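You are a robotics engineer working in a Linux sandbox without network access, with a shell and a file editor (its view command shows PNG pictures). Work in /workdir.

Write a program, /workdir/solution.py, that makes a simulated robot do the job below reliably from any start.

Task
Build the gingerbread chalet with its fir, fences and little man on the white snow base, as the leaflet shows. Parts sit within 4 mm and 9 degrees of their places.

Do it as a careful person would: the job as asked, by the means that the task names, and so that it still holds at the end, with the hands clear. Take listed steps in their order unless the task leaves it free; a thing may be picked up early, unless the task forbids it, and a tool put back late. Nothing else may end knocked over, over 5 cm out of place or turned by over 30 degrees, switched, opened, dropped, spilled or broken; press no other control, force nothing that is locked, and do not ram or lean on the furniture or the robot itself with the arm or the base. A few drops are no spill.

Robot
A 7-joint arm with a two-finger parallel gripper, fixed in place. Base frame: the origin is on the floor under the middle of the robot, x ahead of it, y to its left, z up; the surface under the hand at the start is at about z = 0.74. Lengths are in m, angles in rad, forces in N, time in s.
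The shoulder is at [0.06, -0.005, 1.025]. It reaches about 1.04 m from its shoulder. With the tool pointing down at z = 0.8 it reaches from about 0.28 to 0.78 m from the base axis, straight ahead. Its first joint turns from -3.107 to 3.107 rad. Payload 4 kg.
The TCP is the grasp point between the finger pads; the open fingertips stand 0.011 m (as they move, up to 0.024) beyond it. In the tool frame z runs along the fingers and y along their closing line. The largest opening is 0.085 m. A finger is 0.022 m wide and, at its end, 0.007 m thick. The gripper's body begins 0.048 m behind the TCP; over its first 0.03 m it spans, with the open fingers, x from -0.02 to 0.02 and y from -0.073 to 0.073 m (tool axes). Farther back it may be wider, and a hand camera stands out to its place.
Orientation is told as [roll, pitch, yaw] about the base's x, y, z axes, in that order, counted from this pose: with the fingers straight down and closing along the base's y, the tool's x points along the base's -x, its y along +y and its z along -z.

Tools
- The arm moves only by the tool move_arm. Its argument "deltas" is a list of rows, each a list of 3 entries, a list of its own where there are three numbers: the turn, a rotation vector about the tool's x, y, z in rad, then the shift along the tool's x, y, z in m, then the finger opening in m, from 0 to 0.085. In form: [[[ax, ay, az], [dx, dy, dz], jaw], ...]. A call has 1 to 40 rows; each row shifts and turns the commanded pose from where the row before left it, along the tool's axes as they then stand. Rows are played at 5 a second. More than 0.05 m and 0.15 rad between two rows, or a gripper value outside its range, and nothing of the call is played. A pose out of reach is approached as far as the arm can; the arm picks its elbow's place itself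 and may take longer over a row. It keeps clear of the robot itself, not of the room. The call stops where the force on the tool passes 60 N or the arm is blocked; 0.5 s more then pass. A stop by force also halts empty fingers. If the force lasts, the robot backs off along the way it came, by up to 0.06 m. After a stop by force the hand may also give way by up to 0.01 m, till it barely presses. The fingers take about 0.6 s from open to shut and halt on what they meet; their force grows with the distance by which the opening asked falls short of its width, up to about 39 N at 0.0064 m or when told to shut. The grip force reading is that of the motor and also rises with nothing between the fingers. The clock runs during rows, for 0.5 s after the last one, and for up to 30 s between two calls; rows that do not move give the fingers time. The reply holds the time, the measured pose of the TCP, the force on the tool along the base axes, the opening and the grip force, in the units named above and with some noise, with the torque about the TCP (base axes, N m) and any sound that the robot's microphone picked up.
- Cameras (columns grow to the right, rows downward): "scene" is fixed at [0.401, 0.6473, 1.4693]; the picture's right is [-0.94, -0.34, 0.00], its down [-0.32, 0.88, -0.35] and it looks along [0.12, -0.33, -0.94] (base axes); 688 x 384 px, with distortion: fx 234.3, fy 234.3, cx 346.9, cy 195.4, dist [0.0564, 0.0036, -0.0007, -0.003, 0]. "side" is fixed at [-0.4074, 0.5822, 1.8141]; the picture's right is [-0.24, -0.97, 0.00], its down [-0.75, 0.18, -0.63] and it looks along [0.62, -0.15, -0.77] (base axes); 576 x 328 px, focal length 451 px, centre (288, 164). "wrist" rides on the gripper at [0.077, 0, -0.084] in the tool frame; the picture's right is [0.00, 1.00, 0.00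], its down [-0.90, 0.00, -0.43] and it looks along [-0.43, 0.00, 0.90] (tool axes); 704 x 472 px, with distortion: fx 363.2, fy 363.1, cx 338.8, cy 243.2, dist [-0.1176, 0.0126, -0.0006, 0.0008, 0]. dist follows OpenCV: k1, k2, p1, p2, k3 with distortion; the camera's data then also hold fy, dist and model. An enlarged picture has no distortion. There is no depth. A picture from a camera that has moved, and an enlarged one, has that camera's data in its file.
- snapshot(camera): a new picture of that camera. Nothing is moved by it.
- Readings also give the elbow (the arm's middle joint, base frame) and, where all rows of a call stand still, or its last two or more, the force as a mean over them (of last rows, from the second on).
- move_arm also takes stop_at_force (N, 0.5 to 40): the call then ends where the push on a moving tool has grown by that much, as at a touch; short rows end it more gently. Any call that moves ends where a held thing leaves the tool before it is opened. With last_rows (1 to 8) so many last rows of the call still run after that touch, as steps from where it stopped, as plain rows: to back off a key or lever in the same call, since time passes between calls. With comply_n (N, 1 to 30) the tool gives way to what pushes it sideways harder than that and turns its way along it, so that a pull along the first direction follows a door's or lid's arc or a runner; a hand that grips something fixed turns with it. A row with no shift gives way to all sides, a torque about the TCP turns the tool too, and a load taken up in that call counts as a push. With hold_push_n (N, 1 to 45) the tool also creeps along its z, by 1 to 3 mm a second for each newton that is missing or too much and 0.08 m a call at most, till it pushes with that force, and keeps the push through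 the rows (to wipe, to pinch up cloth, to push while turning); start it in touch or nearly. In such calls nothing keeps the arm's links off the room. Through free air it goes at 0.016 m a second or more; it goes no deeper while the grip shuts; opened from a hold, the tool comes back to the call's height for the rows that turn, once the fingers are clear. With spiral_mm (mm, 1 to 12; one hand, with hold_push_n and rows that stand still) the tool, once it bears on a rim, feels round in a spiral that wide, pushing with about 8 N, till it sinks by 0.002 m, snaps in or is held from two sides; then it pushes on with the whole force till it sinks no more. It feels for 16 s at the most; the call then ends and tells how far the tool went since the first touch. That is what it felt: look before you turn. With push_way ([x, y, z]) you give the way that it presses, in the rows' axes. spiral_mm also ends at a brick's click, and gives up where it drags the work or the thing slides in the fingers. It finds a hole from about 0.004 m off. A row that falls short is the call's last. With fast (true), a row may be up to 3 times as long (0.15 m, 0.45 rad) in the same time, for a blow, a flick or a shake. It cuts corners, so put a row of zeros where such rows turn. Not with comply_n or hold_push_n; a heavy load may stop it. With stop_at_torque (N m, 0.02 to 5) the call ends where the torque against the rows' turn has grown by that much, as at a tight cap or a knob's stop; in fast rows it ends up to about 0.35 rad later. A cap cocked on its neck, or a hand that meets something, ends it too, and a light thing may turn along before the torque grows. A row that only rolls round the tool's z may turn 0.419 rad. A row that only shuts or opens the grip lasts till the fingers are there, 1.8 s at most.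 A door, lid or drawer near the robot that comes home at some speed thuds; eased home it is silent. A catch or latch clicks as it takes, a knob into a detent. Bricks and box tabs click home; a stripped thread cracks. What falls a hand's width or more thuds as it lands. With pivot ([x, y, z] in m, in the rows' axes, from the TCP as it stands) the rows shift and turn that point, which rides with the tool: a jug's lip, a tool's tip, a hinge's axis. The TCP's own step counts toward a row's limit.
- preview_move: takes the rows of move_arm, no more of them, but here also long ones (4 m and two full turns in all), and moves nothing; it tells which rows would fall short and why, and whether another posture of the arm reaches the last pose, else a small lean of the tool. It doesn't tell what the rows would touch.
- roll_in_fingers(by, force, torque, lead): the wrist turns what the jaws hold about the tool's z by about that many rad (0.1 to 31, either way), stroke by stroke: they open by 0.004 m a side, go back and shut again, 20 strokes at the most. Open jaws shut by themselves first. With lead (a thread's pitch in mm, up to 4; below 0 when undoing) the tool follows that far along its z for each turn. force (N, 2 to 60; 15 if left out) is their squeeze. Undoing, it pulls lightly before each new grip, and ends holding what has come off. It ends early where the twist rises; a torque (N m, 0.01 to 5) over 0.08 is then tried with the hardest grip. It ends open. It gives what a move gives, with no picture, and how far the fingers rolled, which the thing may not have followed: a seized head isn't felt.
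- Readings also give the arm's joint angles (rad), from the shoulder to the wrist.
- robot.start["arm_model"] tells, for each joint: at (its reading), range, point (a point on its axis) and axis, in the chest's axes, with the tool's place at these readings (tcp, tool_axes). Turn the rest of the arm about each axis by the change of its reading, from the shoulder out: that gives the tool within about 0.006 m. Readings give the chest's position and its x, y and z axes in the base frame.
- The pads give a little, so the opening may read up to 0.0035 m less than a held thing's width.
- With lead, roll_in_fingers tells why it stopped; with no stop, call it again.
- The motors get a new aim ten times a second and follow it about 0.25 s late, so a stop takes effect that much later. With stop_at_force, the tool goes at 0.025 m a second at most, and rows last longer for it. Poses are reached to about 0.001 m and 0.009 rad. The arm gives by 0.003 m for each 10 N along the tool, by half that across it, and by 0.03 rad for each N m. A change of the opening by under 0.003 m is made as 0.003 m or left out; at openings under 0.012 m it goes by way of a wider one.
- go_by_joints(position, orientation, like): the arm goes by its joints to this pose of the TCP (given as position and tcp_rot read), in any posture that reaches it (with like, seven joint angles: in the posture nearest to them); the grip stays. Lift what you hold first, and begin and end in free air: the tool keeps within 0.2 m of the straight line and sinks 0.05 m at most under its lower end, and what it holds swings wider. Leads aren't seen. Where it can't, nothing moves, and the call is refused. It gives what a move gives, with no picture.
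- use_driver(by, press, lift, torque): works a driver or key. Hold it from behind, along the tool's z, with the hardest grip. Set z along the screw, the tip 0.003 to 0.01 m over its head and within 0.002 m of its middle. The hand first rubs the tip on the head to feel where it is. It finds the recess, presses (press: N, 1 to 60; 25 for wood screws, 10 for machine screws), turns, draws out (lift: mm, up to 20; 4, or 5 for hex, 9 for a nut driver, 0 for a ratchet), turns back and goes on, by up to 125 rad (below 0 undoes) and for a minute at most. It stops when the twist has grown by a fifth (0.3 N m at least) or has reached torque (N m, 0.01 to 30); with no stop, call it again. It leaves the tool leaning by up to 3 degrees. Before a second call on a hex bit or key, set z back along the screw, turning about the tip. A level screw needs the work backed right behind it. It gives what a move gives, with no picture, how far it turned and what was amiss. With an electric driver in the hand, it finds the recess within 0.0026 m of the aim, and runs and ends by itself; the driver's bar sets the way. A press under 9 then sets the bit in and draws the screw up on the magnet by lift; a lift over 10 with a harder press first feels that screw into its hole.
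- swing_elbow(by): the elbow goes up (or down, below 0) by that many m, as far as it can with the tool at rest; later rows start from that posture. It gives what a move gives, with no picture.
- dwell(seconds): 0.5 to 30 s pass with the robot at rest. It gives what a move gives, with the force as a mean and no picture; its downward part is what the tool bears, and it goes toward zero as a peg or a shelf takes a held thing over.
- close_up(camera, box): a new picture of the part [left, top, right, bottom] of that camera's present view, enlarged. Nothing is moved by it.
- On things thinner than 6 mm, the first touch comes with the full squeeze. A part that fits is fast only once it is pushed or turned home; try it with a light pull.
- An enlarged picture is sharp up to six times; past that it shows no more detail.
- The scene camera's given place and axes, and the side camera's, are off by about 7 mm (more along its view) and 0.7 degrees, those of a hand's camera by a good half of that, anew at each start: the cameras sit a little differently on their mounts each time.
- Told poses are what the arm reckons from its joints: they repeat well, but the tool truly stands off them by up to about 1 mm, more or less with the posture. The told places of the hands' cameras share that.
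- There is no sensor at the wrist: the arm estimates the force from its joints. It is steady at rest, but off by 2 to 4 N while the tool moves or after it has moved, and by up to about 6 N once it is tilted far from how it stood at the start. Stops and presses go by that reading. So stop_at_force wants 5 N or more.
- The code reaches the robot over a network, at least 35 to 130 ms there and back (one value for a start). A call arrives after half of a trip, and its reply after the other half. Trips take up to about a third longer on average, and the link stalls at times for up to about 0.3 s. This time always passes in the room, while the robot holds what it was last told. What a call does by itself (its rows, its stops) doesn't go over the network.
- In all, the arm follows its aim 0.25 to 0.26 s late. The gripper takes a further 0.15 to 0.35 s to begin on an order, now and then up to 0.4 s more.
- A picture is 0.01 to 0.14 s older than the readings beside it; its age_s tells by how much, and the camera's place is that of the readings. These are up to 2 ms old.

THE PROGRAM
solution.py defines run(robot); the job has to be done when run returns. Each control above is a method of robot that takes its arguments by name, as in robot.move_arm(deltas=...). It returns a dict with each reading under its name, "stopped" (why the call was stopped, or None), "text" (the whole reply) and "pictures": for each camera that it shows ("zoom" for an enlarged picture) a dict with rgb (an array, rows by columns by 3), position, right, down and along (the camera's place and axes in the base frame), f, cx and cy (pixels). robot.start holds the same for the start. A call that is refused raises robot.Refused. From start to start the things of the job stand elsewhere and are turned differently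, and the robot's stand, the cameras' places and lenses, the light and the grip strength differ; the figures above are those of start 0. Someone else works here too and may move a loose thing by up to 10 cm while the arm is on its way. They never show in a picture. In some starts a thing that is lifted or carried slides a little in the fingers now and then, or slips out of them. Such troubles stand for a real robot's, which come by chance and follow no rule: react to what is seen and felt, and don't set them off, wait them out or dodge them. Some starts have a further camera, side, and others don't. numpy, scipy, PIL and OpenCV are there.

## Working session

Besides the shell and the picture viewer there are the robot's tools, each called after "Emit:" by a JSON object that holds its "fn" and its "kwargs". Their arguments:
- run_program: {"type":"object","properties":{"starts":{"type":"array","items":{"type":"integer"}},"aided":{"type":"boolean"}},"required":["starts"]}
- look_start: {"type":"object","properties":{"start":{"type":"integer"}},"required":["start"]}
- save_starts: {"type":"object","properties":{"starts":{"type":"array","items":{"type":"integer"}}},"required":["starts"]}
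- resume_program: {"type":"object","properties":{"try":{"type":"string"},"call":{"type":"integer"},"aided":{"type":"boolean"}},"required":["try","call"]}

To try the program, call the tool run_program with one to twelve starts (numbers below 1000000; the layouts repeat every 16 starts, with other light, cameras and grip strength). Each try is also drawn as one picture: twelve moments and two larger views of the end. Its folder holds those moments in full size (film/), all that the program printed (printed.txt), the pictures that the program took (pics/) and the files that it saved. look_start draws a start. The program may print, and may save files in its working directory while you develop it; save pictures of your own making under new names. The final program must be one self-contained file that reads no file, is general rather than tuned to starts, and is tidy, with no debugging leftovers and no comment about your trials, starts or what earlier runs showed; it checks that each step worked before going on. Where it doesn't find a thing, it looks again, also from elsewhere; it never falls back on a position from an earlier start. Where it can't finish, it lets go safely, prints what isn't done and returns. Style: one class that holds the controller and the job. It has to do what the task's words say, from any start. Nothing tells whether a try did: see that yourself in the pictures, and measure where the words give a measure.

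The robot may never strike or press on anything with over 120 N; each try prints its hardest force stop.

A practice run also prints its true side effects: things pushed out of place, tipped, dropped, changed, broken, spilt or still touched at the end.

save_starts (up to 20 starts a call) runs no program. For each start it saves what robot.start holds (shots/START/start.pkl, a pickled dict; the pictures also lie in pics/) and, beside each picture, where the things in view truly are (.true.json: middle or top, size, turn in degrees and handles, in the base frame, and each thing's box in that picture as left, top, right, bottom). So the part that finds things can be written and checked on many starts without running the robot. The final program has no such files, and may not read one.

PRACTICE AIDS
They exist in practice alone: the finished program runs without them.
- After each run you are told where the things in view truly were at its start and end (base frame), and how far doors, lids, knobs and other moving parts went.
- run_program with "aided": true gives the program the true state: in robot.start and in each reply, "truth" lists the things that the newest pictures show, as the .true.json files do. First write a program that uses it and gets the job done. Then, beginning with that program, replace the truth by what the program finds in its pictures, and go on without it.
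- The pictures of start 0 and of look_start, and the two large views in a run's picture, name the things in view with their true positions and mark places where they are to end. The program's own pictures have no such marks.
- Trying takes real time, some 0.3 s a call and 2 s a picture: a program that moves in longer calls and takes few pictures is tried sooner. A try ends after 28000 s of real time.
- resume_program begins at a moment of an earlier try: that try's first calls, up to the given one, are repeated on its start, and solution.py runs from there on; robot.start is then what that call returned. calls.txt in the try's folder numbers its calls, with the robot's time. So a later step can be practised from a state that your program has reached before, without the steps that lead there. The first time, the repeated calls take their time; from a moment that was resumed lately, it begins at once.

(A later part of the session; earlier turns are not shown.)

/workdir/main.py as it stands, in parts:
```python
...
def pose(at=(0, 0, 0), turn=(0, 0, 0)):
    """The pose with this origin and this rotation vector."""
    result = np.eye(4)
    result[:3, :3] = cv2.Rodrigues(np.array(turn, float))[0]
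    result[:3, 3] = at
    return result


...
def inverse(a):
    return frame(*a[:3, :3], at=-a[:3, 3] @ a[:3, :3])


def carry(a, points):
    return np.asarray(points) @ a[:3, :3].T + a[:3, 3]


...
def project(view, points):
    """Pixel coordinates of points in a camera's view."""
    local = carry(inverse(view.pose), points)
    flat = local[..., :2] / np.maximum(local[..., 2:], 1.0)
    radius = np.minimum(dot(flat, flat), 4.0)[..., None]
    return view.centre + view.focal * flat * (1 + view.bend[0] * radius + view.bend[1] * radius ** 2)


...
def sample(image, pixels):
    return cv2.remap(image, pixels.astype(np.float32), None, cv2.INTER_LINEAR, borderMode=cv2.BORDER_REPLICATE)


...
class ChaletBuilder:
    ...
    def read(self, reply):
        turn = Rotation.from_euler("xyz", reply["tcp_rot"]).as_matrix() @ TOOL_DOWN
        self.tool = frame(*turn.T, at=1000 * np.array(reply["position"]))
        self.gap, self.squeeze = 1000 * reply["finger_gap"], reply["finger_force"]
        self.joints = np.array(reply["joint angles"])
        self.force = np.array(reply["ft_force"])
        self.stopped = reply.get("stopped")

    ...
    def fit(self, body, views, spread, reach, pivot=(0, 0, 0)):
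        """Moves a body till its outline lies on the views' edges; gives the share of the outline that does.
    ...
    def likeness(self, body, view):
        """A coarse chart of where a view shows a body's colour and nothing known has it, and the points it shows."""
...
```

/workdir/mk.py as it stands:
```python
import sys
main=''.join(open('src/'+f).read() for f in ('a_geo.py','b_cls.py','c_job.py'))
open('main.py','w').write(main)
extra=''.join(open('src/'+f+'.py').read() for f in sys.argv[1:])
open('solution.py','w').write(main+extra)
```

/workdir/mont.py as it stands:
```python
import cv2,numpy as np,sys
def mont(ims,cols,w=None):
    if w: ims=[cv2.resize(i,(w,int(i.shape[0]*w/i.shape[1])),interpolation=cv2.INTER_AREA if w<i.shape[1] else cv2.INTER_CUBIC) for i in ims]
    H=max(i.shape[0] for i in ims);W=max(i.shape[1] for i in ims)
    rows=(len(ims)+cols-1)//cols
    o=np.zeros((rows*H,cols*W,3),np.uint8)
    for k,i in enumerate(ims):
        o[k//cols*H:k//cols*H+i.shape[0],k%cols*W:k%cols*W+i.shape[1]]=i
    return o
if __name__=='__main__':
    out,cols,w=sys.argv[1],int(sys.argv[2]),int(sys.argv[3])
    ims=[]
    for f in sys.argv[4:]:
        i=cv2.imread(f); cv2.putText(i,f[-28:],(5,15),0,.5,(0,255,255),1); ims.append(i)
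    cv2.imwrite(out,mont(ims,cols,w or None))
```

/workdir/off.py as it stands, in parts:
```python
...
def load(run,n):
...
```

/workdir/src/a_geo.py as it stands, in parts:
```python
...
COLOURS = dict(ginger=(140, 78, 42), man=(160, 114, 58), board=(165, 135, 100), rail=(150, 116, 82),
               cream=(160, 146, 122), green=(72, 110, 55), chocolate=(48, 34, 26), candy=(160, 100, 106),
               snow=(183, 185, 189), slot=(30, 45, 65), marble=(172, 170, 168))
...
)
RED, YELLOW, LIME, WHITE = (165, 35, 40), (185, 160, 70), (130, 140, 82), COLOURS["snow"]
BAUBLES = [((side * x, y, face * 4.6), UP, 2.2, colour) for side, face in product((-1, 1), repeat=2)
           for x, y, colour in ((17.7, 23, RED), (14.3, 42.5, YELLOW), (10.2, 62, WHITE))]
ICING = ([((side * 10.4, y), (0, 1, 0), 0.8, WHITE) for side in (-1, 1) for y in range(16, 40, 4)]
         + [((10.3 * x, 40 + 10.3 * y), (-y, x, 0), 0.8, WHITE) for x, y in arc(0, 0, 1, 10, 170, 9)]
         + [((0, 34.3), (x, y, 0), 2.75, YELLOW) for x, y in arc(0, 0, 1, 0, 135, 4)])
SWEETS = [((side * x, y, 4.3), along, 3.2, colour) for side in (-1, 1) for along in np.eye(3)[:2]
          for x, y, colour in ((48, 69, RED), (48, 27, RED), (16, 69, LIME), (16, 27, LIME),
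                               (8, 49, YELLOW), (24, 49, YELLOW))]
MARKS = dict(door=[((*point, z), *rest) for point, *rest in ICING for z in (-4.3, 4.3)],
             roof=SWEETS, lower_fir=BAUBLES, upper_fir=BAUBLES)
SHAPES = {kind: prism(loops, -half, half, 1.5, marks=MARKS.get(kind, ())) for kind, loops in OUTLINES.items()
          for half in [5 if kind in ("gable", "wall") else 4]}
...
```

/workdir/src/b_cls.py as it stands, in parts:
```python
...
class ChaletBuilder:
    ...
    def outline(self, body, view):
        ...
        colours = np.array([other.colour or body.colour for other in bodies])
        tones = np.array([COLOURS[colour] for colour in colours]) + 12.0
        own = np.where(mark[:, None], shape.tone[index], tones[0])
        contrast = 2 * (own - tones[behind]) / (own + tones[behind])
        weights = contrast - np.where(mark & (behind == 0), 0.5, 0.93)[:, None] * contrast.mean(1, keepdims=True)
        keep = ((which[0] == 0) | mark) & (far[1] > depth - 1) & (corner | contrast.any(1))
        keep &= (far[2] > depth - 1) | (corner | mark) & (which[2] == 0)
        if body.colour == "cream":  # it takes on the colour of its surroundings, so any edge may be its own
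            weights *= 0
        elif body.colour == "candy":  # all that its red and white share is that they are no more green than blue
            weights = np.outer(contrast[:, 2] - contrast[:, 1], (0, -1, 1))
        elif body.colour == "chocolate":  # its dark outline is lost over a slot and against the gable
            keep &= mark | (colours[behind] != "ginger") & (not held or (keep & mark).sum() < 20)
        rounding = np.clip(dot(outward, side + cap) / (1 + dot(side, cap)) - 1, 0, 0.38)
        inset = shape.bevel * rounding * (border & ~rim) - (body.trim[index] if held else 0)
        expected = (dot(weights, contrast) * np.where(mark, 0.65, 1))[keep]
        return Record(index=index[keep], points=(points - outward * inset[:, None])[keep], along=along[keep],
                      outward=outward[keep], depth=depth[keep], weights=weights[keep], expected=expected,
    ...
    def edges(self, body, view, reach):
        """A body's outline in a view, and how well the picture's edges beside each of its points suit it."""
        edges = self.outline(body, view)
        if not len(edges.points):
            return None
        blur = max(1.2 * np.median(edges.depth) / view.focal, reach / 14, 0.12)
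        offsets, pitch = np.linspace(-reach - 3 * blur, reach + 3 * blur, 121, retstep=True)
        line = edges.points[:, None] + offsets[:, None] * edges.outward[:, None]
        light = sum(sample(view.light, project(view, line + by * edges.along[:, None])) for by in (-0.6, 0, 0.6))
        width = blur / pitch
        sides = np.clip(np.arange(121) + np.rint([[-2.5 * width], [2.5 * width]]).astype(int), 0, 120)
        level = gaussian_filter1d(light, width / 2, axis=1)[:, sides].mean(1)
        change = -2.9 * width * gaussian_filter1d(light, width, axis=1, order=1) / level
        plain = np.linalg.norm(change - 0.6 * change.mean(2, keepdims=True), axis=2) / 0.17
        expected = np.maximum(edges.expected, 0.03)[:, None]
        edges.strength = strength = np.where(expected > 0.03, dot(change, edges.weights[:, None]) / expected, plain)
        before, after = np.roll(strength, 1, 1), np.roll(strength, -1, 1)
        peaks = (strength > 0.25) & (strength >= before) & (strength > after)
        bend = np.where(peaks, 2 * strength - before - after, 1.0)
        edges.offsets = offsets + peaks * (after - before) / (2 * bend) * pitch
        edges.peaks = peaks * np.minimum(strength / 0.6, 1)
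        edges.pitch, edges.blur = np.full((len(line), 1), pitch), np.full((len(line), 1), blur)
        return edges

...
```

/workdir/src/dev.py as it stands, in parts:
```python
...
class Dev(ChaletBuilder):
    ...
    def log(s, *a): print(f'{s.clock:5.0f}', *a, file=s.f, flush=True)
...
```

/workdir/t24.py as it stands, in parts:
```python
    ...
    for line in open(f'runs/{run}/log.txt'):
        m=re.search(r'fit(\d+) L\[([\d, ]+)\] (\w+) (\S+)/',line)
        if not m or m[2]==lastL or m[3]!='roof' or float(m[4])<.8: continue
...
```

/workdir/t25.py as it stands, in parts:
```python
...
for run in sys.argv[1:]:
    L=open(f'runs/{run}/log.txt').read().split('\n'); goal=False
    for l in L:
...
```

Emit:
{"fn": "run_program", "kwargs": {"starts": [7], "aided": true}}

```text
start 7: the program ran to its end; ended at 3904 s after 2429 calls; force stops 0; side effects: none; picture: runs/031_start7/film.png
truly, at the start (base frame, m): snow base middle [0.499, -0.216, 0.765], turned -87.0 degrees; gingerbread gable middle [0.521, -0.015, 0.805], turned -87.0 degrees; gingerbread wall middle [0.411, -0.019, 0.781], turned -87.0 degrees; gingerbread roof middle [0.495, 0.104, 0.791], turned -87.0 degrees; white chocolate fence middle [0.463, -0.518, 0.772], turned -87.0 degrees; gingerbread gable middle [0.576, -0.012, 0.805], turned -87.0 degrees; gingerbread wall middle [0.466, -0.017, 0.781], turned -87.0 degrees; gingerbread roof middle [0.555, 0.107, 0.791], turned -87.0 degrees; white chocolate fence middle [0.518, -0.515, 0.772], turned -87.0 degrees; candy stick middle [0.425, 0.101, 0.766], turned -158.0 degrees; chocolate door middle [0.573, -0.513, 0.779], turned -87.0 degrees; fir half with a split top middle [0.538, -0.399, 0.79], turned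 -87.0 degrees; fir half with a split foot middle [0.593, -0.397, 0.799], turned -87.0 degrees; gingerbread man middle [0.453, -0.403, 0.787], turned -87.0 degrees; chalet board middle [0.49, -0.216, 0.752], turned -87.0 degrees
truly, at the end (base frame, m): snow base middle [0.499, -0.216, 0.765], turned -87.0 degrees; gingerbread gable middle [0.55, -0.006, 0.797], turned 89.0 degrees; gingerbread wall middle [0.53, -0.225, 0.795], turned 2.0 degrees; gingerbread roof middle [0.533, 0.109, 0.802], turned -177.0 degrees; white chocolate fence middle [0.443, -0.14, 0.782], turned -87.0 degrees; gingerbread gable middle [0.576, -0.012, 0.805], turned -87.0 degrees; gingerbread wall middle [0.528, -0.144, 0.795], turned 3.0 degrees; gingerbread roof middle [0.562, 0.108, 0.791], turned -87.0 degrees; white chocolate fence middle [0.517, -0.399, 0.772], turned -87.0 degrees; candy stick middle [0.473, 0.074, 0.758], turned -4.0 degrees; chocolate door middle [0.601, -0.316, 0.775], turned -83.0 degrees; fir half with a split top middle [0.538, -0.292, 0.804], turned -87.0 degrees; fir half with a split foot middle [0.537, -0.293, 0.813], turned 2.0 degrees; gingerbread man middle [0.452, -0.296, 0.801], turned 93.0 degrees; chalet board middle [0.489, -0.216, 0.752], turned -87.0 degrees; chalet leaflet middle [0.782, -0.268, 0.873], turned -87.0 degrees
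Not done: gable
Not done: gable
Not done: door
Not done: roof
Not done: roof
Not done: candy
Not done: fence
Not done: fence
```

```bash
cd /workdir; grep -E "DROP|NEAR|PLAN|BRING|PICK|PUT ->|FIND|TRUE new|grasp|Trace" runs/031_start7/log.txt | sed -E 's/gingerbread //; s/ real [0-9]+//; s/\[[-0-9. ]+\]\[[-0-9 ]+\]//; s/^ +//' | cut -c1-125 | head -100
```

```text
15    TRUE new chalet leaflet [782 -268 873] -87.0 0
73 PICK c48 gable [0 87 0] [0.00 -1.00 0.00] [1.00 0.00 -0.00] cost 0.01 True
88  grasp True 9.6/3.4 9.6/3.9 9.6/2.9 9.6/3.1
90 PICK -> True
93 DROP at [552 -95 973]
100 PUT -> False
122    TRUE new gable [550 -6 797] 90.0 90
122 FIND c85 gable False 0.00 
129 FIND c90 gable False 0.00 
146 NEAR c105 gable [563 -59 752]
168 NEAR -> False [550.2 -34.5 822.3] y [0.01 -0.42 0.91] z [1.00 0.02 0.00]
168 NEAR c120 gable [561 -15 752]
209 FIND c142 gable False 0.00 
209 NEAR -> False [552.9 -24.8 806.1] y [-0.03 -0.73 0.68] z [1.00 0.03 0.07]
209 NEAR c142 gable [560 30 760]
242 FIND c164 gable True 1.28 
242 NEAR -> True [549.6 -6.8 797.1] y [-0.03 1.00 0.00] z [-1.00 -0.03 -0.00]
242 PLAN gable None 0s
242 BRING c164 gable False
242 PLAN gable None 4s
242 BRING c164 gable False
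242 PICK c164 wall [0 53 0] [0.00 -1.00 0.00] [1.00 0.00 -0.00] cost 0.01 True
360  grasp True 10.0/0.6 9.6/4.7 9.6/4.3 9.6/3.9 9.6/4.7
362 PICK -> True
364 DROP at [465 -18 938]
374 PUT -> False
391 FIND c284 wall True 0.40 
391 PICK c284 wall [0 53 0] [0.00 -1.00 0.00] [1.00 0.00 -0.00] cost 0.01 True
466  grasp True 10.0/1.2 10.0/1.1 10.0/1.1 10.0/0.5 9.6/3.7 9.6/3.8 9.6/4.5 9.6/4.3
467 PICK -> True
497 PUT -> True
505    TRUE new wall [527 -145 795] 3.0 0
505 FIND c376 wall True 0.29 
505 BRING c376 wall True
505 PICK c376 wall [0 53 0] [0.00 -1.00 0.00] [1.00 0.00 -0.00] cost 0.01 True
580  grasp True 10.0/0.4 9.6/4.2 9.6/4.2 9.6/3.9 9.6/3.7
582 PICK -> True
609 PUT -> True
618    TRUE new wall [530 -225 795] 2.0 0
618 FIND c464 wall True 0.24 
618 BRING c464 wall True
618 PICK c464 door [0 48 6] [0.00 -0.98 -0.17] [0.00 -0.17 0.98] cost 0.20 True
641  grasp True 28.0/1.1 28.0/2.7 28.0/2.3 28.0/2.6 28.0/2.4
643 PICK -> True
648 DROP at [553 -318 949]
656 PUT -> False
674    TRUE new chocolate door [560 -317 805] -86.0 0
674 FIND c503 door False 0.00 
682 FIND c508 door False 0.00 
703 NEAR c523 door [235 157 740]
731 NEAR -> False [191.0 220.8 853.4] y [-0.02 1.00 0.07] z [-0.33 -0.07 0.94]
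731 NEAR c538 door [243 -408 740]
766 NEAR -> False [188.3 -414.7 838.6] y [0.08 -0.99 0.06] z [0.27 0.08 0.96]
766 NEAR c554 door [239 -126 740]
795 NEAR -> False [223.6 -90.1 786.6] y [0.80 0.58 0.14] z [0.05 0.16 -0.99]
795 NEAR c569 door [238 -252 740]
825 NEAR -> False [171.6 -307.7 876.3] y [0.54 -0.77 0.35] z [-0.00 0.41 0.91]
845 NEAR c599 door [243 22 740]
869 NEAR -> False [239.4 97.3 786.1] y [0.00 -1.00 -0.01] z [0.13 -0.01 0.99]
869 NEAR c614 door [232 -41 740]
900 NEAR -> False [243.5 26.0 791.5] y [-0.02 -1.00 0.07] z [0.33 0.06 0.94]
900 NEAR c630 door [220 -373 740]
935 NEAR -> False [167.9 -386.4 838.4] y [0.07 -1.00 0.06] z [0.20 0.08 0.98]
935 BRING c646 door False
935 PLAN roof None 3s
935 PLAN roof None 2s
935 PICK c646 roof [0 65 0] [0.00 -1.00 0.00] [-1.00 0.00 0.00] cost 0.01 True
974  grasp True 8.0/0.9 8.0/0.6 7.6/3.5 7.6/3.6 7.6/3.5 7.6/3.7
976 PICK -> True
980 DROP at [521 -25 927]
988 PUT -> False
1006    TRUE new roof [486 -107 795] 87.0 40
1006 FIND c695 roof False 0.00 
1014 FIND c700 roof False 0.00 
1033 NEAR c715 roof [508 -112 778]
1072 FIND c735 roof True 0.11 
1072 NEAR -> True [485.2 -107.5 795.2] y [-1.00 -0.02 -0.07] z [-0.07 0.64 0.77]
1072 PICK c735 roof [-9 39 11] [0.87 0.00 -0.50] [0.50 -0.00 0.87] cost 5.98 False
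1108  grasp True 76.0/3.7 76.0/3.4 76.0/3.2 76.0/3.8
1110 PICK -> True
1175 PUT -> False
1196 PUT -> True
1216    TRUE new roof [533 109 802] -177.0 46
1216    TRUE new roof [562 108 791] -87.0 79
1216 FIND c814 roof False 0.00 
1224 FIND c819 roof False 0.00 
1243 NEAR c834 roof [517 142 752]
1282 FIND c854 roof False 0.00 
1282 NEAR -> False [528.8 124.3 788.1] y [0.18 0.96 -0.22] z [-0.70 0.28 0.66]
1282 NEAR c854 roof [604 218 740]
1303 NEAR -> False [665.4 109.8 721.0] y [-0.41 0.68 0.61] z [-0.91 -0.24 -0.34]
1303 NEAR c869 roof [602 123 752]
1345 FIND c889 roof False 0.00 
1345 NEAR -> False [560.7 112.1 785.2] y [0.29 -0.11 0.95] z [-0.95 -0.12 0.27]
1345 NEAR c889 roof [593 174 752]
1366 NEAR -> False [532.4 106.1 748.5] y [0.98 0.15 0.12] z [0.08 0.29 -0.95]
1387 NEAR c919 roof [240 150 740]
1415 NEAR -> False [144.4 272.6 678.5] y [0.16 -0.09 0.98] z [-0.58 -0.82 0.01]
1415 NEAR c934 roof [602 81 752]
1445 NEAR -> False [541.0 82.8 735.3] y [-0.90 -0.07 -0.43] z [0.43 0.01 -0.90]
```

View /workdir/runs/031_start7/film.png

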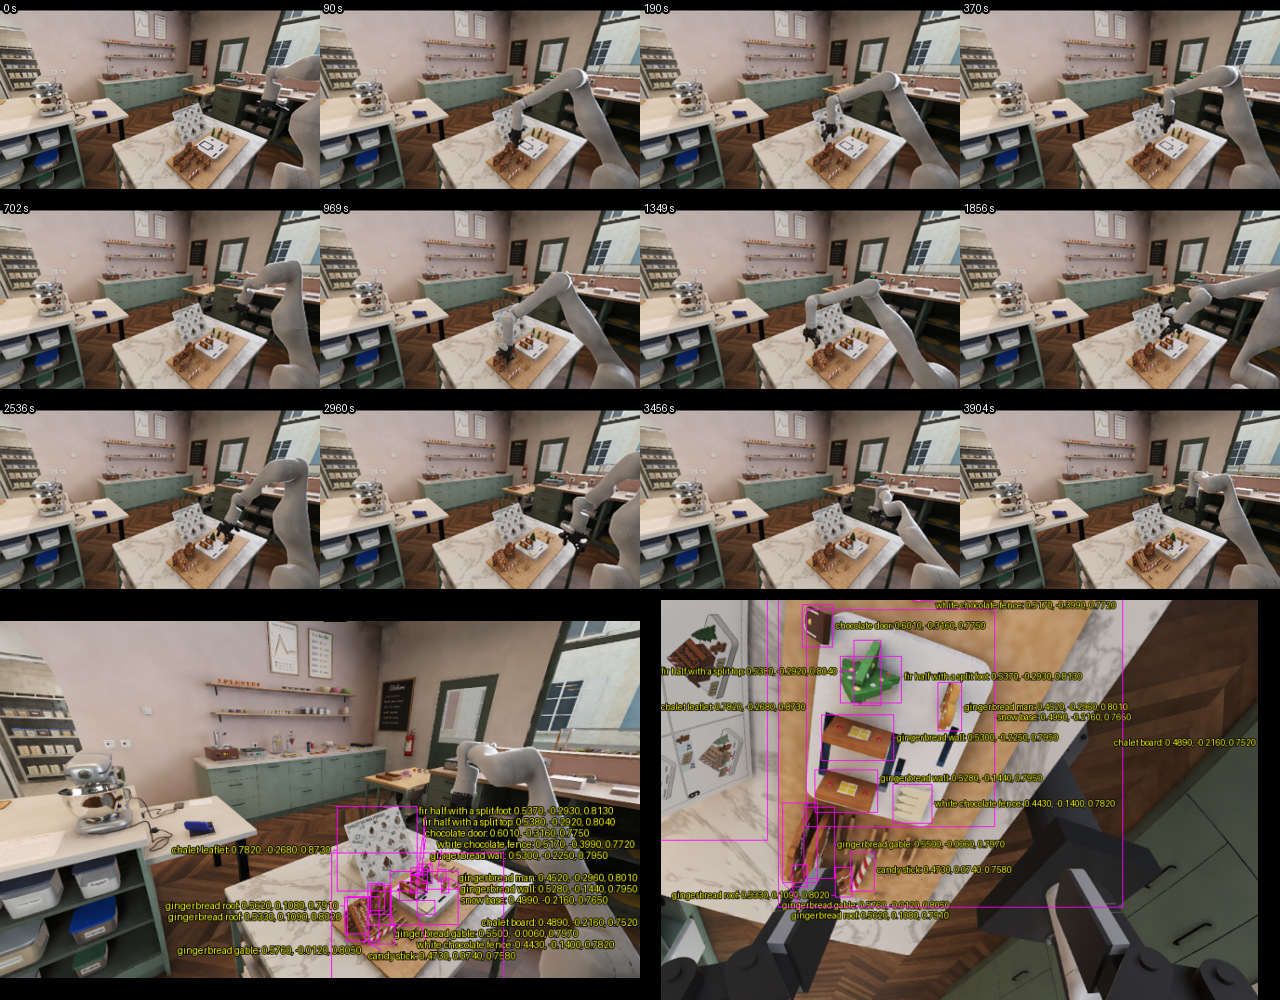

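```bash
cd /workdir; grep -E "DROP|NEAR c|PLAN|BRING|PICK|PUT ->|FIND.*True|TRUE new|grasp|Trace|NEAR -> True" runs/031_start7/log.txt | sed -E 's/gingerbread //; s/ real [0-9]+//; s/\[[-0-9. ]+\]\[[-0-9 ]+\]//; s/^ +//' | awk '$1>1445' | grep -v "NEAR c.* 740\]" | cut -c1-125 | head -90
```

```text
1477 BRING c967 roof False
1477 PICK c967 roof [0 65 0] [0.00 -1.00 0.00] [1.00 0.00 -0.00] cost 0.01 True
1488 PICK -> False
1519 NEAR c997 roof [583 167 752]
1594 NEAR c1033 roof [518 142 752]
1611 NEAR c1045 roof [507 96 760]
1706 NEAR c1095 roof [600 81 752]
1763 NEAR c1126 roof [558 -62 752]
1796 BRING c1142 roof False
1796 PICK c1142 candy [0 22 0] [0.00 -1.00 0.00] [0.00 0.00 -1.00] cost 0.01 True
1813  grasp True 12.8/3.0 12.8/3.1 12.8/2.7 12.8/2.9
1815 PICK -> True
1818 DROP at [446 76 915]
1828 PUT -> False
1847    TRUE new candy stick [473 74 758] -4.0 90
2101 BRING c1327 candy False
2101 PICK c1327 lower_fir [0 63 0] [0.00 -1.00 0.00] [1.00 0.00 -0.00] cost 0.08 True
2128  grasp True 8.0/3.6 8.0/3.8 8.0/3.7 8.0/3.7
2129 PICK -> True
2132 DROP at [541 -374 957]
2140 PUT -> False
2156    TRUE new fir half with a split top [541 -357 790] -87.0 41
2178 NEAR c1383 lower_fir [548 -351 752]
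2212 FIND c1403 lower_fir True 0.25 
2212 NEAR -> True [541.2 -357.9 791.2] y [-0.03 0.65 0.76] z [-1.00 -0.03 -0.01]
2212 PICK c1403 lower_fir [0 63 0] [0.00 -1.00 0.00] [1.00 0.00 -0.00] cost 0.02 True
2222 PICK -> False
2238 FIND c1413 lower_fir True 0.26 
2238 PICK c1413 lower_fir [0 63 0] [0.00 -1.00 0.00] [1.00 0.00 -0.00] cost 0.02 True
2247    TRUE new chocolate door [598 -315 779] -86.0 143
2261  grasp True 8.0/4.7 8.0/4.5 8.0/4.3 8.0/4.4
2263 PICK -> True
2268    TRUE new chocolate door [600 -316 777] -85.0 147
2284 PUT -> True
2289    TRUE new fir half with a split top [538 -292 804] -87.0 0
2289 FIND c1448 lower_fir True 0.17 
2289 BRING c1448 lower_fir True
2289 PICK c1448 upper_fir [0 106 0] [0.00 -1.00 0.00] [1.00 0.00 -0.00] cost 0.12 True
2315  grasp True 8.0/2.6 8.0/2.1 8.0/2.1 8.0/2.2 8.0/1.0 8.0/3.7 8.0/3.3 8.0/4.3 8.0/3.7
2317 PICK -> True
2320 DROP at [585 -371 1002]
2328 PUT -> False
2348    TRUE new fir half with a split foot [586 -371 799] -62.0 0
2372 NEAR c1517 upper_fir [598 -357 752]
2400 FIND c1534 upper_fir True 0.20 
2400 NEAR -> True [584.9 -370.6 799.6] y [0.00 -0.00 1.00] z [0.88 0.48 0.00]
2400 PICK c1534 upper_fir [0 106 0] [0.00 -1.00 0.00] [-1.00 0.00 0.00] cost 0.12 True
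2417  grasp True 8.0/4.2 8.0/4.4 8.0/4.7 8.0/4.5
2419 PICK -> True
2467 PUT -> True
2476    TRUE new fir half with a split foot [537 -293 813] 2.0 0
2482 FIND c1593 upper_fir True 0.17 
2482 BRING c1593 upper_fir True
2482 PICK c1593 fence [0 45 0] [0.00 -1.00 0.00] [1.00 0.00 -0.00] cost 0.01 True
2497  grasp True 8.0/3.8 8.0/3.8 8.0/3.9 8.0/4.0
2499 PICK -> True
2502 DROP at [494 -417 947]
2512 PUT -> False
2531    TRUE new white chocolate fence [496 -416 772] -87.0 0
2597 NEAR c1675 fence [374 -427 752]
2657 NEAR c1705 fence [485 -440 752]
2689 FIND c1722 fence True 0.26 
2689 NEAR -> True [494.7 -415.9 774.4] y [-0.00 -0.01 1.00] z [-1.00 -0.04 -0.00]
2689 PICK c1722 fence [0 40 0] [0.00 -1.00 0.00] [0.00 0.00 -1.00] cost 0.31 True
2713  grasp True 56.0/1.7 56.0/2.0 56.0/1.4 56.0/1.6 56.0/2.8 56.0/1.8 56.0/2.6 56.0/2.5
2715 PICK -> True
2739 PUT -> False
2758 PUT -> True
2768    TRUE new white chocolate fence [443 -140 782] -87.0 90
2813 NEAR c1805 fence [383 -442 752]
2977 NEAR c1896 fence [380 -276 752]
3003 NEAR c1911 fence [480 -577 752]
3126 BRING c1967 fence False
3126 PICK c1967 fence [0 45 0] [0.00 -1.00 0.00] [1.00 0.00 -0.00] cost 0.01 True
3160  grasp True 8.0/1.2 8.0/0.8 8.0/4.7 8.0/4.1 8.0/3.9 8.0/4.6
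3163 PICK -> True
3166 DROP at [516 -398 951]
3175 PUT -> False
3194    TRUE new white chocolate fence [517 -399 772] -87.0 0
3254 NEAR c2056 fence [377 -429 752]
3404 NEAR c2146 fence [373 -275 752]
3430 NEAR c2161 fence [483 -577 752]
3564 BRING c2222 fence False
3564 PICK c2222 man [0 59 0] [0.00 -1.00 0.00] [1.00 0.00 -0.00] cost 0.01 True
3584  grasp True 7.6/4.2 7.6/4.4 7.6/3.9 7.6/3.6
3585 PICK -> True
3588 DROP at [455 -349 952]
3595 PUT -> False
3612    TRUE new man [428 -384 762] -15.0 86
3641 NEAR c2279 man [427 -378 752]
```

```bash
cd /workdir; awk '$1>=2689 && $1<=2768' runs/031_start7/log.txt | grep -vE "fit[0-9]+ L\[[0-9]+\] (base|fence\*)|settle|filled" | cut -c1-140
```

```text
 2689 fit664 L[267] fence 0.91/114 [-0.41 0.98 0.11][3 -2 -7]
 2689 FIND c1722 fence True 0.26 [-0.41 0.98 0.11][3 -2 -7]
 2689 NEAR -> True [494.7 -415.9 774.4] y [-0.00 -0.01 1.00] z [-1.00 -0.04 -0.00]
 2689 PICK c1722 fence [0 40 0] [0.00 -1.00 0.00] [0.00 0.00 -1.00] cost 0.31 True real 2702
 2699 fit665 L[268] fence 0.98/130 [0.10 -0.02 -0.80][0 1 1]
 2713  grasp True 56.0/1.7 56.0/2.0 56.0/1.4 56.0/1.6 56.0/2.8 56.0/1.8 56.0/2.6 56.0/2.5
 2715 PICK -> True
 2715 PUT c1741 fence True
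 2721    TRUE held off [-0.8 -2.8 -0.2] in tool [0.2 -0.8 22.7] -87.0 0
 2721  watch [-0.15 -0.45 -0.36][10 -1 1] F [1.6 0.1 0.2] 56.0/2.6
 2726    TRUE held off [0.0 -2.4 0.0] in tool [0.2 -0.1 22.8] -87.0 1
 2726  watch [-0.03 0.01 0.16][-6 0 -0] F [0.8 0.9 0.5] 56.0/1.7
 2728    TRUE held off [0.2 -2.0 -0.2] in tool [0.4 -0.0 22.4] -87.0 1
 2728  watch [0.02 -0.06 -0.11][5 -0 0] F [-0.6 0.1 1.0] 56.0/2.4
 2728  THREAD c1749 12.0
 2735    TRUE held off [0.2 0.6 -0.7] in tool [0.8 0.0 19.8] -88.0 10
 2735  watch [0.11 0.12 0.90][-32 0 1] F [1.2 2.9 0.9] 56.0/2.9
 2735  went_in True [-0.74 9.86 0.42][-33 -1 0]
 2735  THREAD -> True
 2737    TRUE held off [-0.3 7.5 -4.6] in tool [4.7 -0.4 12.9] -87.0 21
 2737  watch [-0.06 -1.77 0.11][-6 -0 1] F [0.2 -1.3 2.2] 56.0/2.2
 2737  went_in False [-0.22 0.08 -0.38][-9 -1 1]
 2739 PUT -> False
 2739 PUT c1755 fence True
 2742    TRUE held off [-0.0 9.1 -5.0] in tool [5.1 -0.2 13.2] -88.0 20
 2742  watch [-0.13 -0.23 0.04][-2 0 0] F [0.3 0.5 -0.6] 56.0/2.5
 2747    TRUE held off [0.1 9.8 -4.8] in tool [5.0 -0.2 12.6] -88.0 20
 2747  watch [-0.02 -1.94 -2.08][65 -0 0] F [0.1 1.5 -0.3] 56.0/2.4
 2749    TRUE held off [0.3 11.9 -5.2] in tool [5.3 -0.0 12.2] -88.0 24
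 2749  watch [0.00 2.48 3.06][-94 -0 -0] F [-0.6 -0.4 0.7] 56.0/2.1
 2749  THREAD c1763 12.0
 2756    TRUE held off [-0.3 9.8 -5.4] in tool [5.4 -0.6 12.6] -88.0 18
 2756  watch [0.03 0.12 0.56][-21 0 1] F [0.7 0.9 0.9] 56.0/2.5
 2756  went_in True [0.75 8.79 0.66][-19 -0 0]
 2756  THREAD -> True
 2758    TRUE held off [-0.0 8.9 -5.4] in tool [5.3 -0.4 13.4] -88.0 18
 2758  watch [0.02 0.05 0.02][-0 0 -1] F [-0.6 0.4 2.4] 56.0/1.9
 2758  went_in True [0.54 0.65 0.27][-6 2 -0]
 2758 PUT -> True
 2768    TRUE new white chocolate fence [443 -140 782] -87.0 90
 2768 fit694 L[279] fence 0.20/88 [0.97 -0.12 0.24][0 1 5]
```

```bash
cd /workdir; cat > t29.py <<'E'
# likeness charts: t29.py run:chartno ...
from off import *
ims=[]
for a in sys.argv[1:]:
    run,n=a.split(':'); c,b,views,d=load(run,int(n)); v=views[0]; b.lost=True
    ch,pts=c.likeness(b,v); im=cv2.resize(np.ascontiguousarray(v.rgb[:,:,::-1]),(400,270),interpolation=cv2.INTER_AREA)
    g=cv2.cvtColor(cv2.resize(np.uint8(127+127*ch),(400,270),interpolation=cv2.INTER_NEAREST),cv2.COLOR_GRAY2BGR); cv2.putText(im,f'{n} {b.kind}',(3,14),0,.5,(0,255,255),1)
    ims.append(np.hstack([im,g]))
if len(ims)%2: ims.append(ims[0]*0)
cv2.imwrite('v/a.jpg',np.vstack([np.hstack(ims[i:i+2]) for i in range(0,len(ims),2)]))
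E
for t in 682 1850 2535 2770 3196; do awk -v t=$t '$1>=t && /chart/' runs/031_start7/log.txt | head -3 | tr '\n' ' '; echo; done
```

```text
  692 chart91 L52   697 chart92 L53   703 chart93 L54 
 1858 chart473 L177  1864 chart474 L178  1870 chart475 L179 
 2548 chart622 L250  2553 chart623 L251  2559 chart624 L252 
 2802 chart700 L283  2807 chart701 L284  2813 chart702 L285 
 3211 chart798 L321  3216 chart799 L322  3222 chart800 L323 
```

```bash
cd /workdir; export OMP_NUM_THREADS=1; awk '$1>=2715 && $1<=2760' runs/031_start7/log.txt | grep -m1 "fence\*" | cut -c1-40; python3 t22.py 031_start7:666:8
```

```text
 2721 fit666 L[269] fence* 0.65/140 [-0.
```

View /workdir/v/a.jpg

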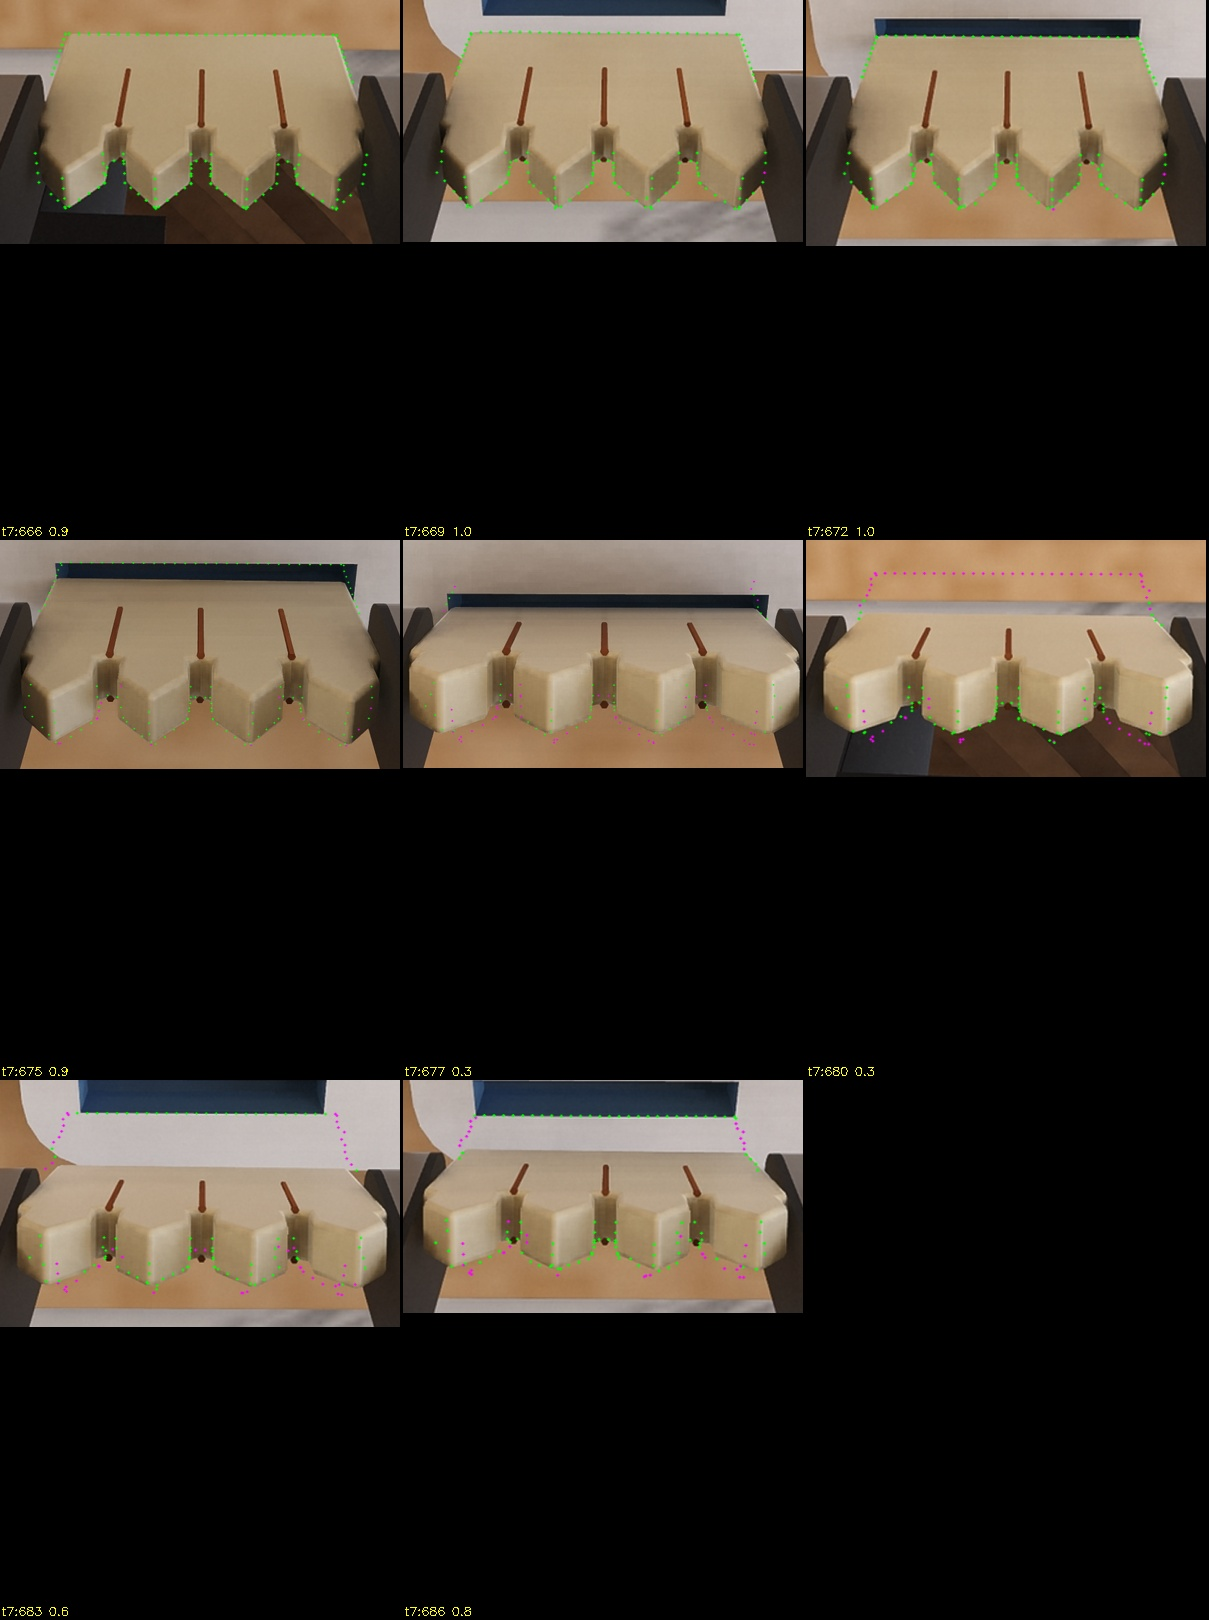

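```bash
cd /workdir; export OMP_NUM_THREADS=1; cat > t30.py <<'E'
from off import *
import re
ims=[]
for run in ('030_start16','030_start21','030_start23'):
    L=open(f'runs/{run}/log.txt').read().split('\n')
    ns=[int(re.search(r'fit(\d+)',L[i-2])[1]) for i,l in enumerate(L) if 'FIND' in l and 'fence True' in l]
    c,b,views,d=load(run,ns[-1]); c.fit(b,views,d['spread'],d['reach'],d['pivot']); v=views[0]
    face=np.sign(carry(inverse(b.pose),v.pose[:3,3])[2]); x,y=np.meshgrid(np.arange(-30,30,.125),np.arange(44,0,-.125))
    im=sample(np.ascontiguousarray(v.rgb[:,:,::-1]),project(v,carry(b.pose,np.dstack([x,y,np.full(x.shape,4.3*face)]))))
    for yy in range(0,44,4): cv2.line(im,(0,int((44-yy)*8)),(12,int((44-yy)*8)),(0,0,255),1); cv2.putText(im,str(yy),(14,int((44-yy)*8)+4),0,.35,(0,0,255),1)
    ims.append(im); row=im[int((44-22)*8)].astype(float); col=im[:,240].astype(float)
    dark=np.flatnonzero(row[:,0]<0.6*np.median(row[:,0])); print(run,face,(dark/8-30).round(1)[np.r_[True,np.diff(dark)>1]|np.r_[np.diff(dark)>1,True]],row[240][::-1],row[270][::-1])
    dark=np.flatnonzero(col[:,0]<0.6*np.median(row[:,0])); print((44-dark/8).round(1)[np.r_[True,np.diff(dark)>1]|np.r_[np.diff(dark)>1,True]])
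cv2.imwrite('v/a.jpg',np.hstack(ims))
E
python3 t30.py
```

```text
030_start16 -1.0 [-14.4 -13.4  -0.2   0.5  13.8  14.4] [67. 37. 22.] [126. 116. 104.]
[37.6 33.5 30.5 13.5]
030_start21 -1.0 [-14.2 -13.2  -0.2   0.8  13.8  14.8] [87. 47. 19.] [160. 137.  96.]
[30.4 13.6]
030_start23 -1.0 [-14.2 -13.1   0.    0.6  13.8  14.5] [128. 102.  87.] [177. 165. 148.]
[30.8 14.2]
```

```bash
cd /workdir; export OMP_NUM_THREADS=1; R="028_start4 028_start5 028_start7 028_start8 028_start9 $(ls runs | grep -E '^0(29|30)')"; K=fence python3 t13.py $R 031_start7 > f0.txt; cat t18.py | head -30; python3 t18.py fence $(ls runs | grep -E '^030') | tail -4 | cut -c1-400; python3 - <<'E'
p='src/a_geo.py'; s=open(p).read()
s=s.replace('''MARKS = dict(door=[((*point, z), *rest) for point, *rest in ICING for z in (-4.3, 4.3)],
             roof=SWEETS, lower_fir=BAUBLES, upper_fir=BAUBLES)
''','''STRIPES = [((x, y, z), (0, 1, 0) if y > 15 else (1, 0, 0), 0.55, BROWN)
           for x, y, z in product((-14, 0, 14), (14.2, 18, 23, 28), (-4.3, 4.3))]
MARKS = dict(door=[((*point, z), *rest) for point, *rest in ICING for z in (-4.3, 4.3)],
             roof=SWEETS, lower_fir=BAUBLES, upper_fir=BAUBLES, fence=STRIPES)
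''')
s=s.replace('''RED, YELLOW, LIME, WHITE = (165, 35, 40), (185, 160, 70), (130, 140, 82), COLOURS["snow"]''','''RED, YELLOW, LIME, BROWN, WHITE = (165, 35, 40), (185, 160, 70), (130, 140, 82), (105, 62, 36), COLOURS["snow"]''')
open(p,'w').write(s)
p='src/b_cls.py'; s=open(p).read()
s=s.replace('''            weights *= 0
''','''            weights[~mark] = 0
''')
s=s.replace('''        level = gaussian_filter1d(light, width / 2, axis=1)[:, sides].mean(1)
        change = -2.9 * width * gaussian_filter1d(light, width, axis=1, order=1) / level
        plain = np.linalg.norm(change - 0.6 * change.mean(2, keepdims=True), axis=2) / 0.17
''','''        inner, outer = gaussian_filter1d(light, width / 2, axis=1)[:, sides].swapaxes(0, 1)
        change = -5.8 * width * gaussian_filter1d(light, width, axis=1, order=1) / (inner + outer)
        plain = np.linalg.norm(change - 0.6 * change.mean(2, keepdims=True), axis=2) / 0.17
        if body.colour == "cream":  # what is on the inner side of its edges is warmer than snow or a slot
            plain *= inner @ (self.balance * (1, 0, -1.04)) > 0
''')
open(p,'w').write(s)
E
python3 mk.py dev drop; K=fence python3 t13.py $R 031_start7 > f1.txt; python3 t18.py fence $(ls runs | grep -E '^030') | tail -4 | cut -c1-400; for f in f0.txt f1.txt; do grep -E '!|/E' $f | cut -c1-260; python3 -c "
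import re,numpy as np,sys
t=open('$f').read(); L=[l.split() for l in t.split('\n') if l]
print(np.mean([float(x) for x in re.findall(r'/-?\d+/([\d.]+)',t)]), np.mean([float(re.search(r':([\d.]+)',w)[1]) for l in L for w in l[3:6]]))"; done
```

```text
# replay of fits of standing parts: as logged, displaced, and absent
from off import *
import re,os
from multiprocessing import Pool
def go(a):
    run,n,old=a; c,b,views,d=load(run,n); p0=b.pose
    r=c.fit(b,views,d['spread'],d['reach'],d['pivot']); f=c.filled(b,views); p1=b.pose
    onbase=np.linalg.norm(b.pose[:2,3]-c.base.pose[:2,3])<150
    b.pose=p0@pose((0,0,-22)); r2=c.fit(b,views,d['spread'],d['reach'],d['pivot']); f2=c.filled(b,views)
    return f"{run[-1]}:{n}{'B' if onbase else ''}x{len(views)} {old}>{r:.2f}/{f:.1f} d{np.linalg.norm(carry(p1,b.shape.middle)-carry(p0,b.shape.middle)):.1f} ({r2:.2f}/{f2:.1f})"
if __name__=='__main__':
  kind=sys.argv[1]; jobs=[]
  for run in sys.argv[2:]:
    lastL=None
    for line in open(f'runs/{run}/log.txt'):
        m=re.search(r'fit(\d+) L\[([\d, ]+)\] (\w+) (\S+)/',line)
        if not m or m[2]==lastL or m[3]!=kind: continue
        lastL=m[2]; jobs.append((run,int(m[1]),m[4]))
  with Pool(2) as p: print(' | '.join(p.map(go,jobs)))
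6:238x1 0.99>0.99/1.0 d1.0 (0.32/1.0) | 6:249Bx1 0.98>0.98/1.0 d1.0 (0.00/1.0) | 6:250x1 0.98>0.98/1.0 d0.8 (0.35/1.0) | 6:261Bx1 0.96>0.96/1.0 d0.4 (0.19/1.0) | 7:164x1 0.98>0.98/1.0 d0.7 (0.26/1.0) | 7:175Bx1 0.95>0.95/1.0 d1.0 (0.18/1.0) | 7:176x1 0.99>0.99/1.0 d1.0 (0.11/1.0) | 7:188Bx1 0.94>0.94/1.0 d1.6 (0.00/1.0) | 8:169x1 0.93>0.93/1.0 d0.6 (0.21/1.0) | 8:180Bx1 0.98>0.98/1.0 d0.6 (0.17/1.
6:238x1 0.99>0.89/1.0 d0.9 (0.23/1.0) | 6:249Bx1 0.98>0.91/1.0 d0.7 (0.00/1.0) | 6:250x1 0.98>0.89/1.0 d0.7 (0.26/1.0) | 6:261Bx1 0.96>0.82/1.0 d0.6 (0.13/1.0) | 7:164x1 0.98>0.89/1.0 d0.7 (0.20/1.0) | 7:175Bx1 0.95>0.94/1.0 d0.9 (0.14/1.0) | 7:176x1 0.99>0.88/1.0 d0.9 (0.09/1.0) | 7:188Bx1 0.94>0.73/1.0 d1.5 (0.00/1.0) | 8:169x1 0.93>0.86/1.0 d0.6 (0.20/1.0) | 8:180Bx1 0.98>0.96/1.0 d0.4 (0.17/1.
5 fence 169:0.5/16/1.0 172:0.1/25/1.0 175:0.5/-15/0.9/E1.7 178:0.0/-14/1.0
7 fence 182:0.1/4/1.0 185:0.1/8/0.9 188:0.3/-7/1.0/E2.5 191:0.1/-10/0.9/E2.4
7 fence 195:0.2/4/0.9 198:0.1/11/1.0 201:0.3/-22/0.9/E2.6 204:0.1/-27/1.0/E2.9/t2
0 fence 182:0.4/1/1.0 185:0.1/8/1.0 188:0.7/-54/0.9 191:1.5!/-56/0.8
9 fence 156:0.1/4/1.0 159:0.0/8/1.0 162:2.7!/78/0.9 164:0.6/90/0.9 167:0.1/94/0.6 170:0.0/95/0.8
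7 fence 666:0.5/10/0.9/E2.3 669:0.1/4/1.0/E2.4 672:0.0/9/1.0/E2.0 675:0.3/-20/0.9/t10 677:1.8!/-22/0.3/E10.7/t21 680:0.3/-23/0.3/E10.9/t20 683:0.6/50/0.6/E11.0/t20 686:1.2/-65/0.8/E12.4/t24 689:0.3/-83/0.8/E12.4/t18 691:0.0/-84/0.7/E11.7/t18
0.9292682926829267 0.28717948717948716
5 fence 169:0.6/18/0.9 172:0.1/27/0.9 175:0.5/-14/0.8/E1.8 178:0.0/-12/0.7
7 fence 182:0.0/5/0.9 185:0.0/9/0.9 188:0.3/-7/0.9/E2.5 191:0.1/-14/0.8/E2.5
7 fence 195:0.2/5/0.9 198:0.0/12/0.9 201:0.3/-21/0.8/E2.6 204:0.1/-26/0.7/E2.9/t2
9 fence 156:0.1/4/0.9 159:0.0/8/0.9 162:2.8!/79/0.9 164:0.6/92/0.8 167:0.1/93/0.6 170:0.0/94/0.7
7 fence 666:0.5/10/0.8/E2.3 669:0.1/5/0.9/E2.4 672:0.0/9/0.9/E2.0 675:1.4/-112/0.7/E2.7/t10 677:2.5!/-85/0.4/E11.5/t21 680:1.0/-189/0.6/E12.7/t20 683:0.9/-271/0.6/E14.4/t20 686:0.0/-272/0.6/E14.9/t24 689:0.0/-271/0.6/E14.7/t18 691:0.0/-273/0.3/E14.1/t18
0.8201219512195121 0.29230769230769227
```

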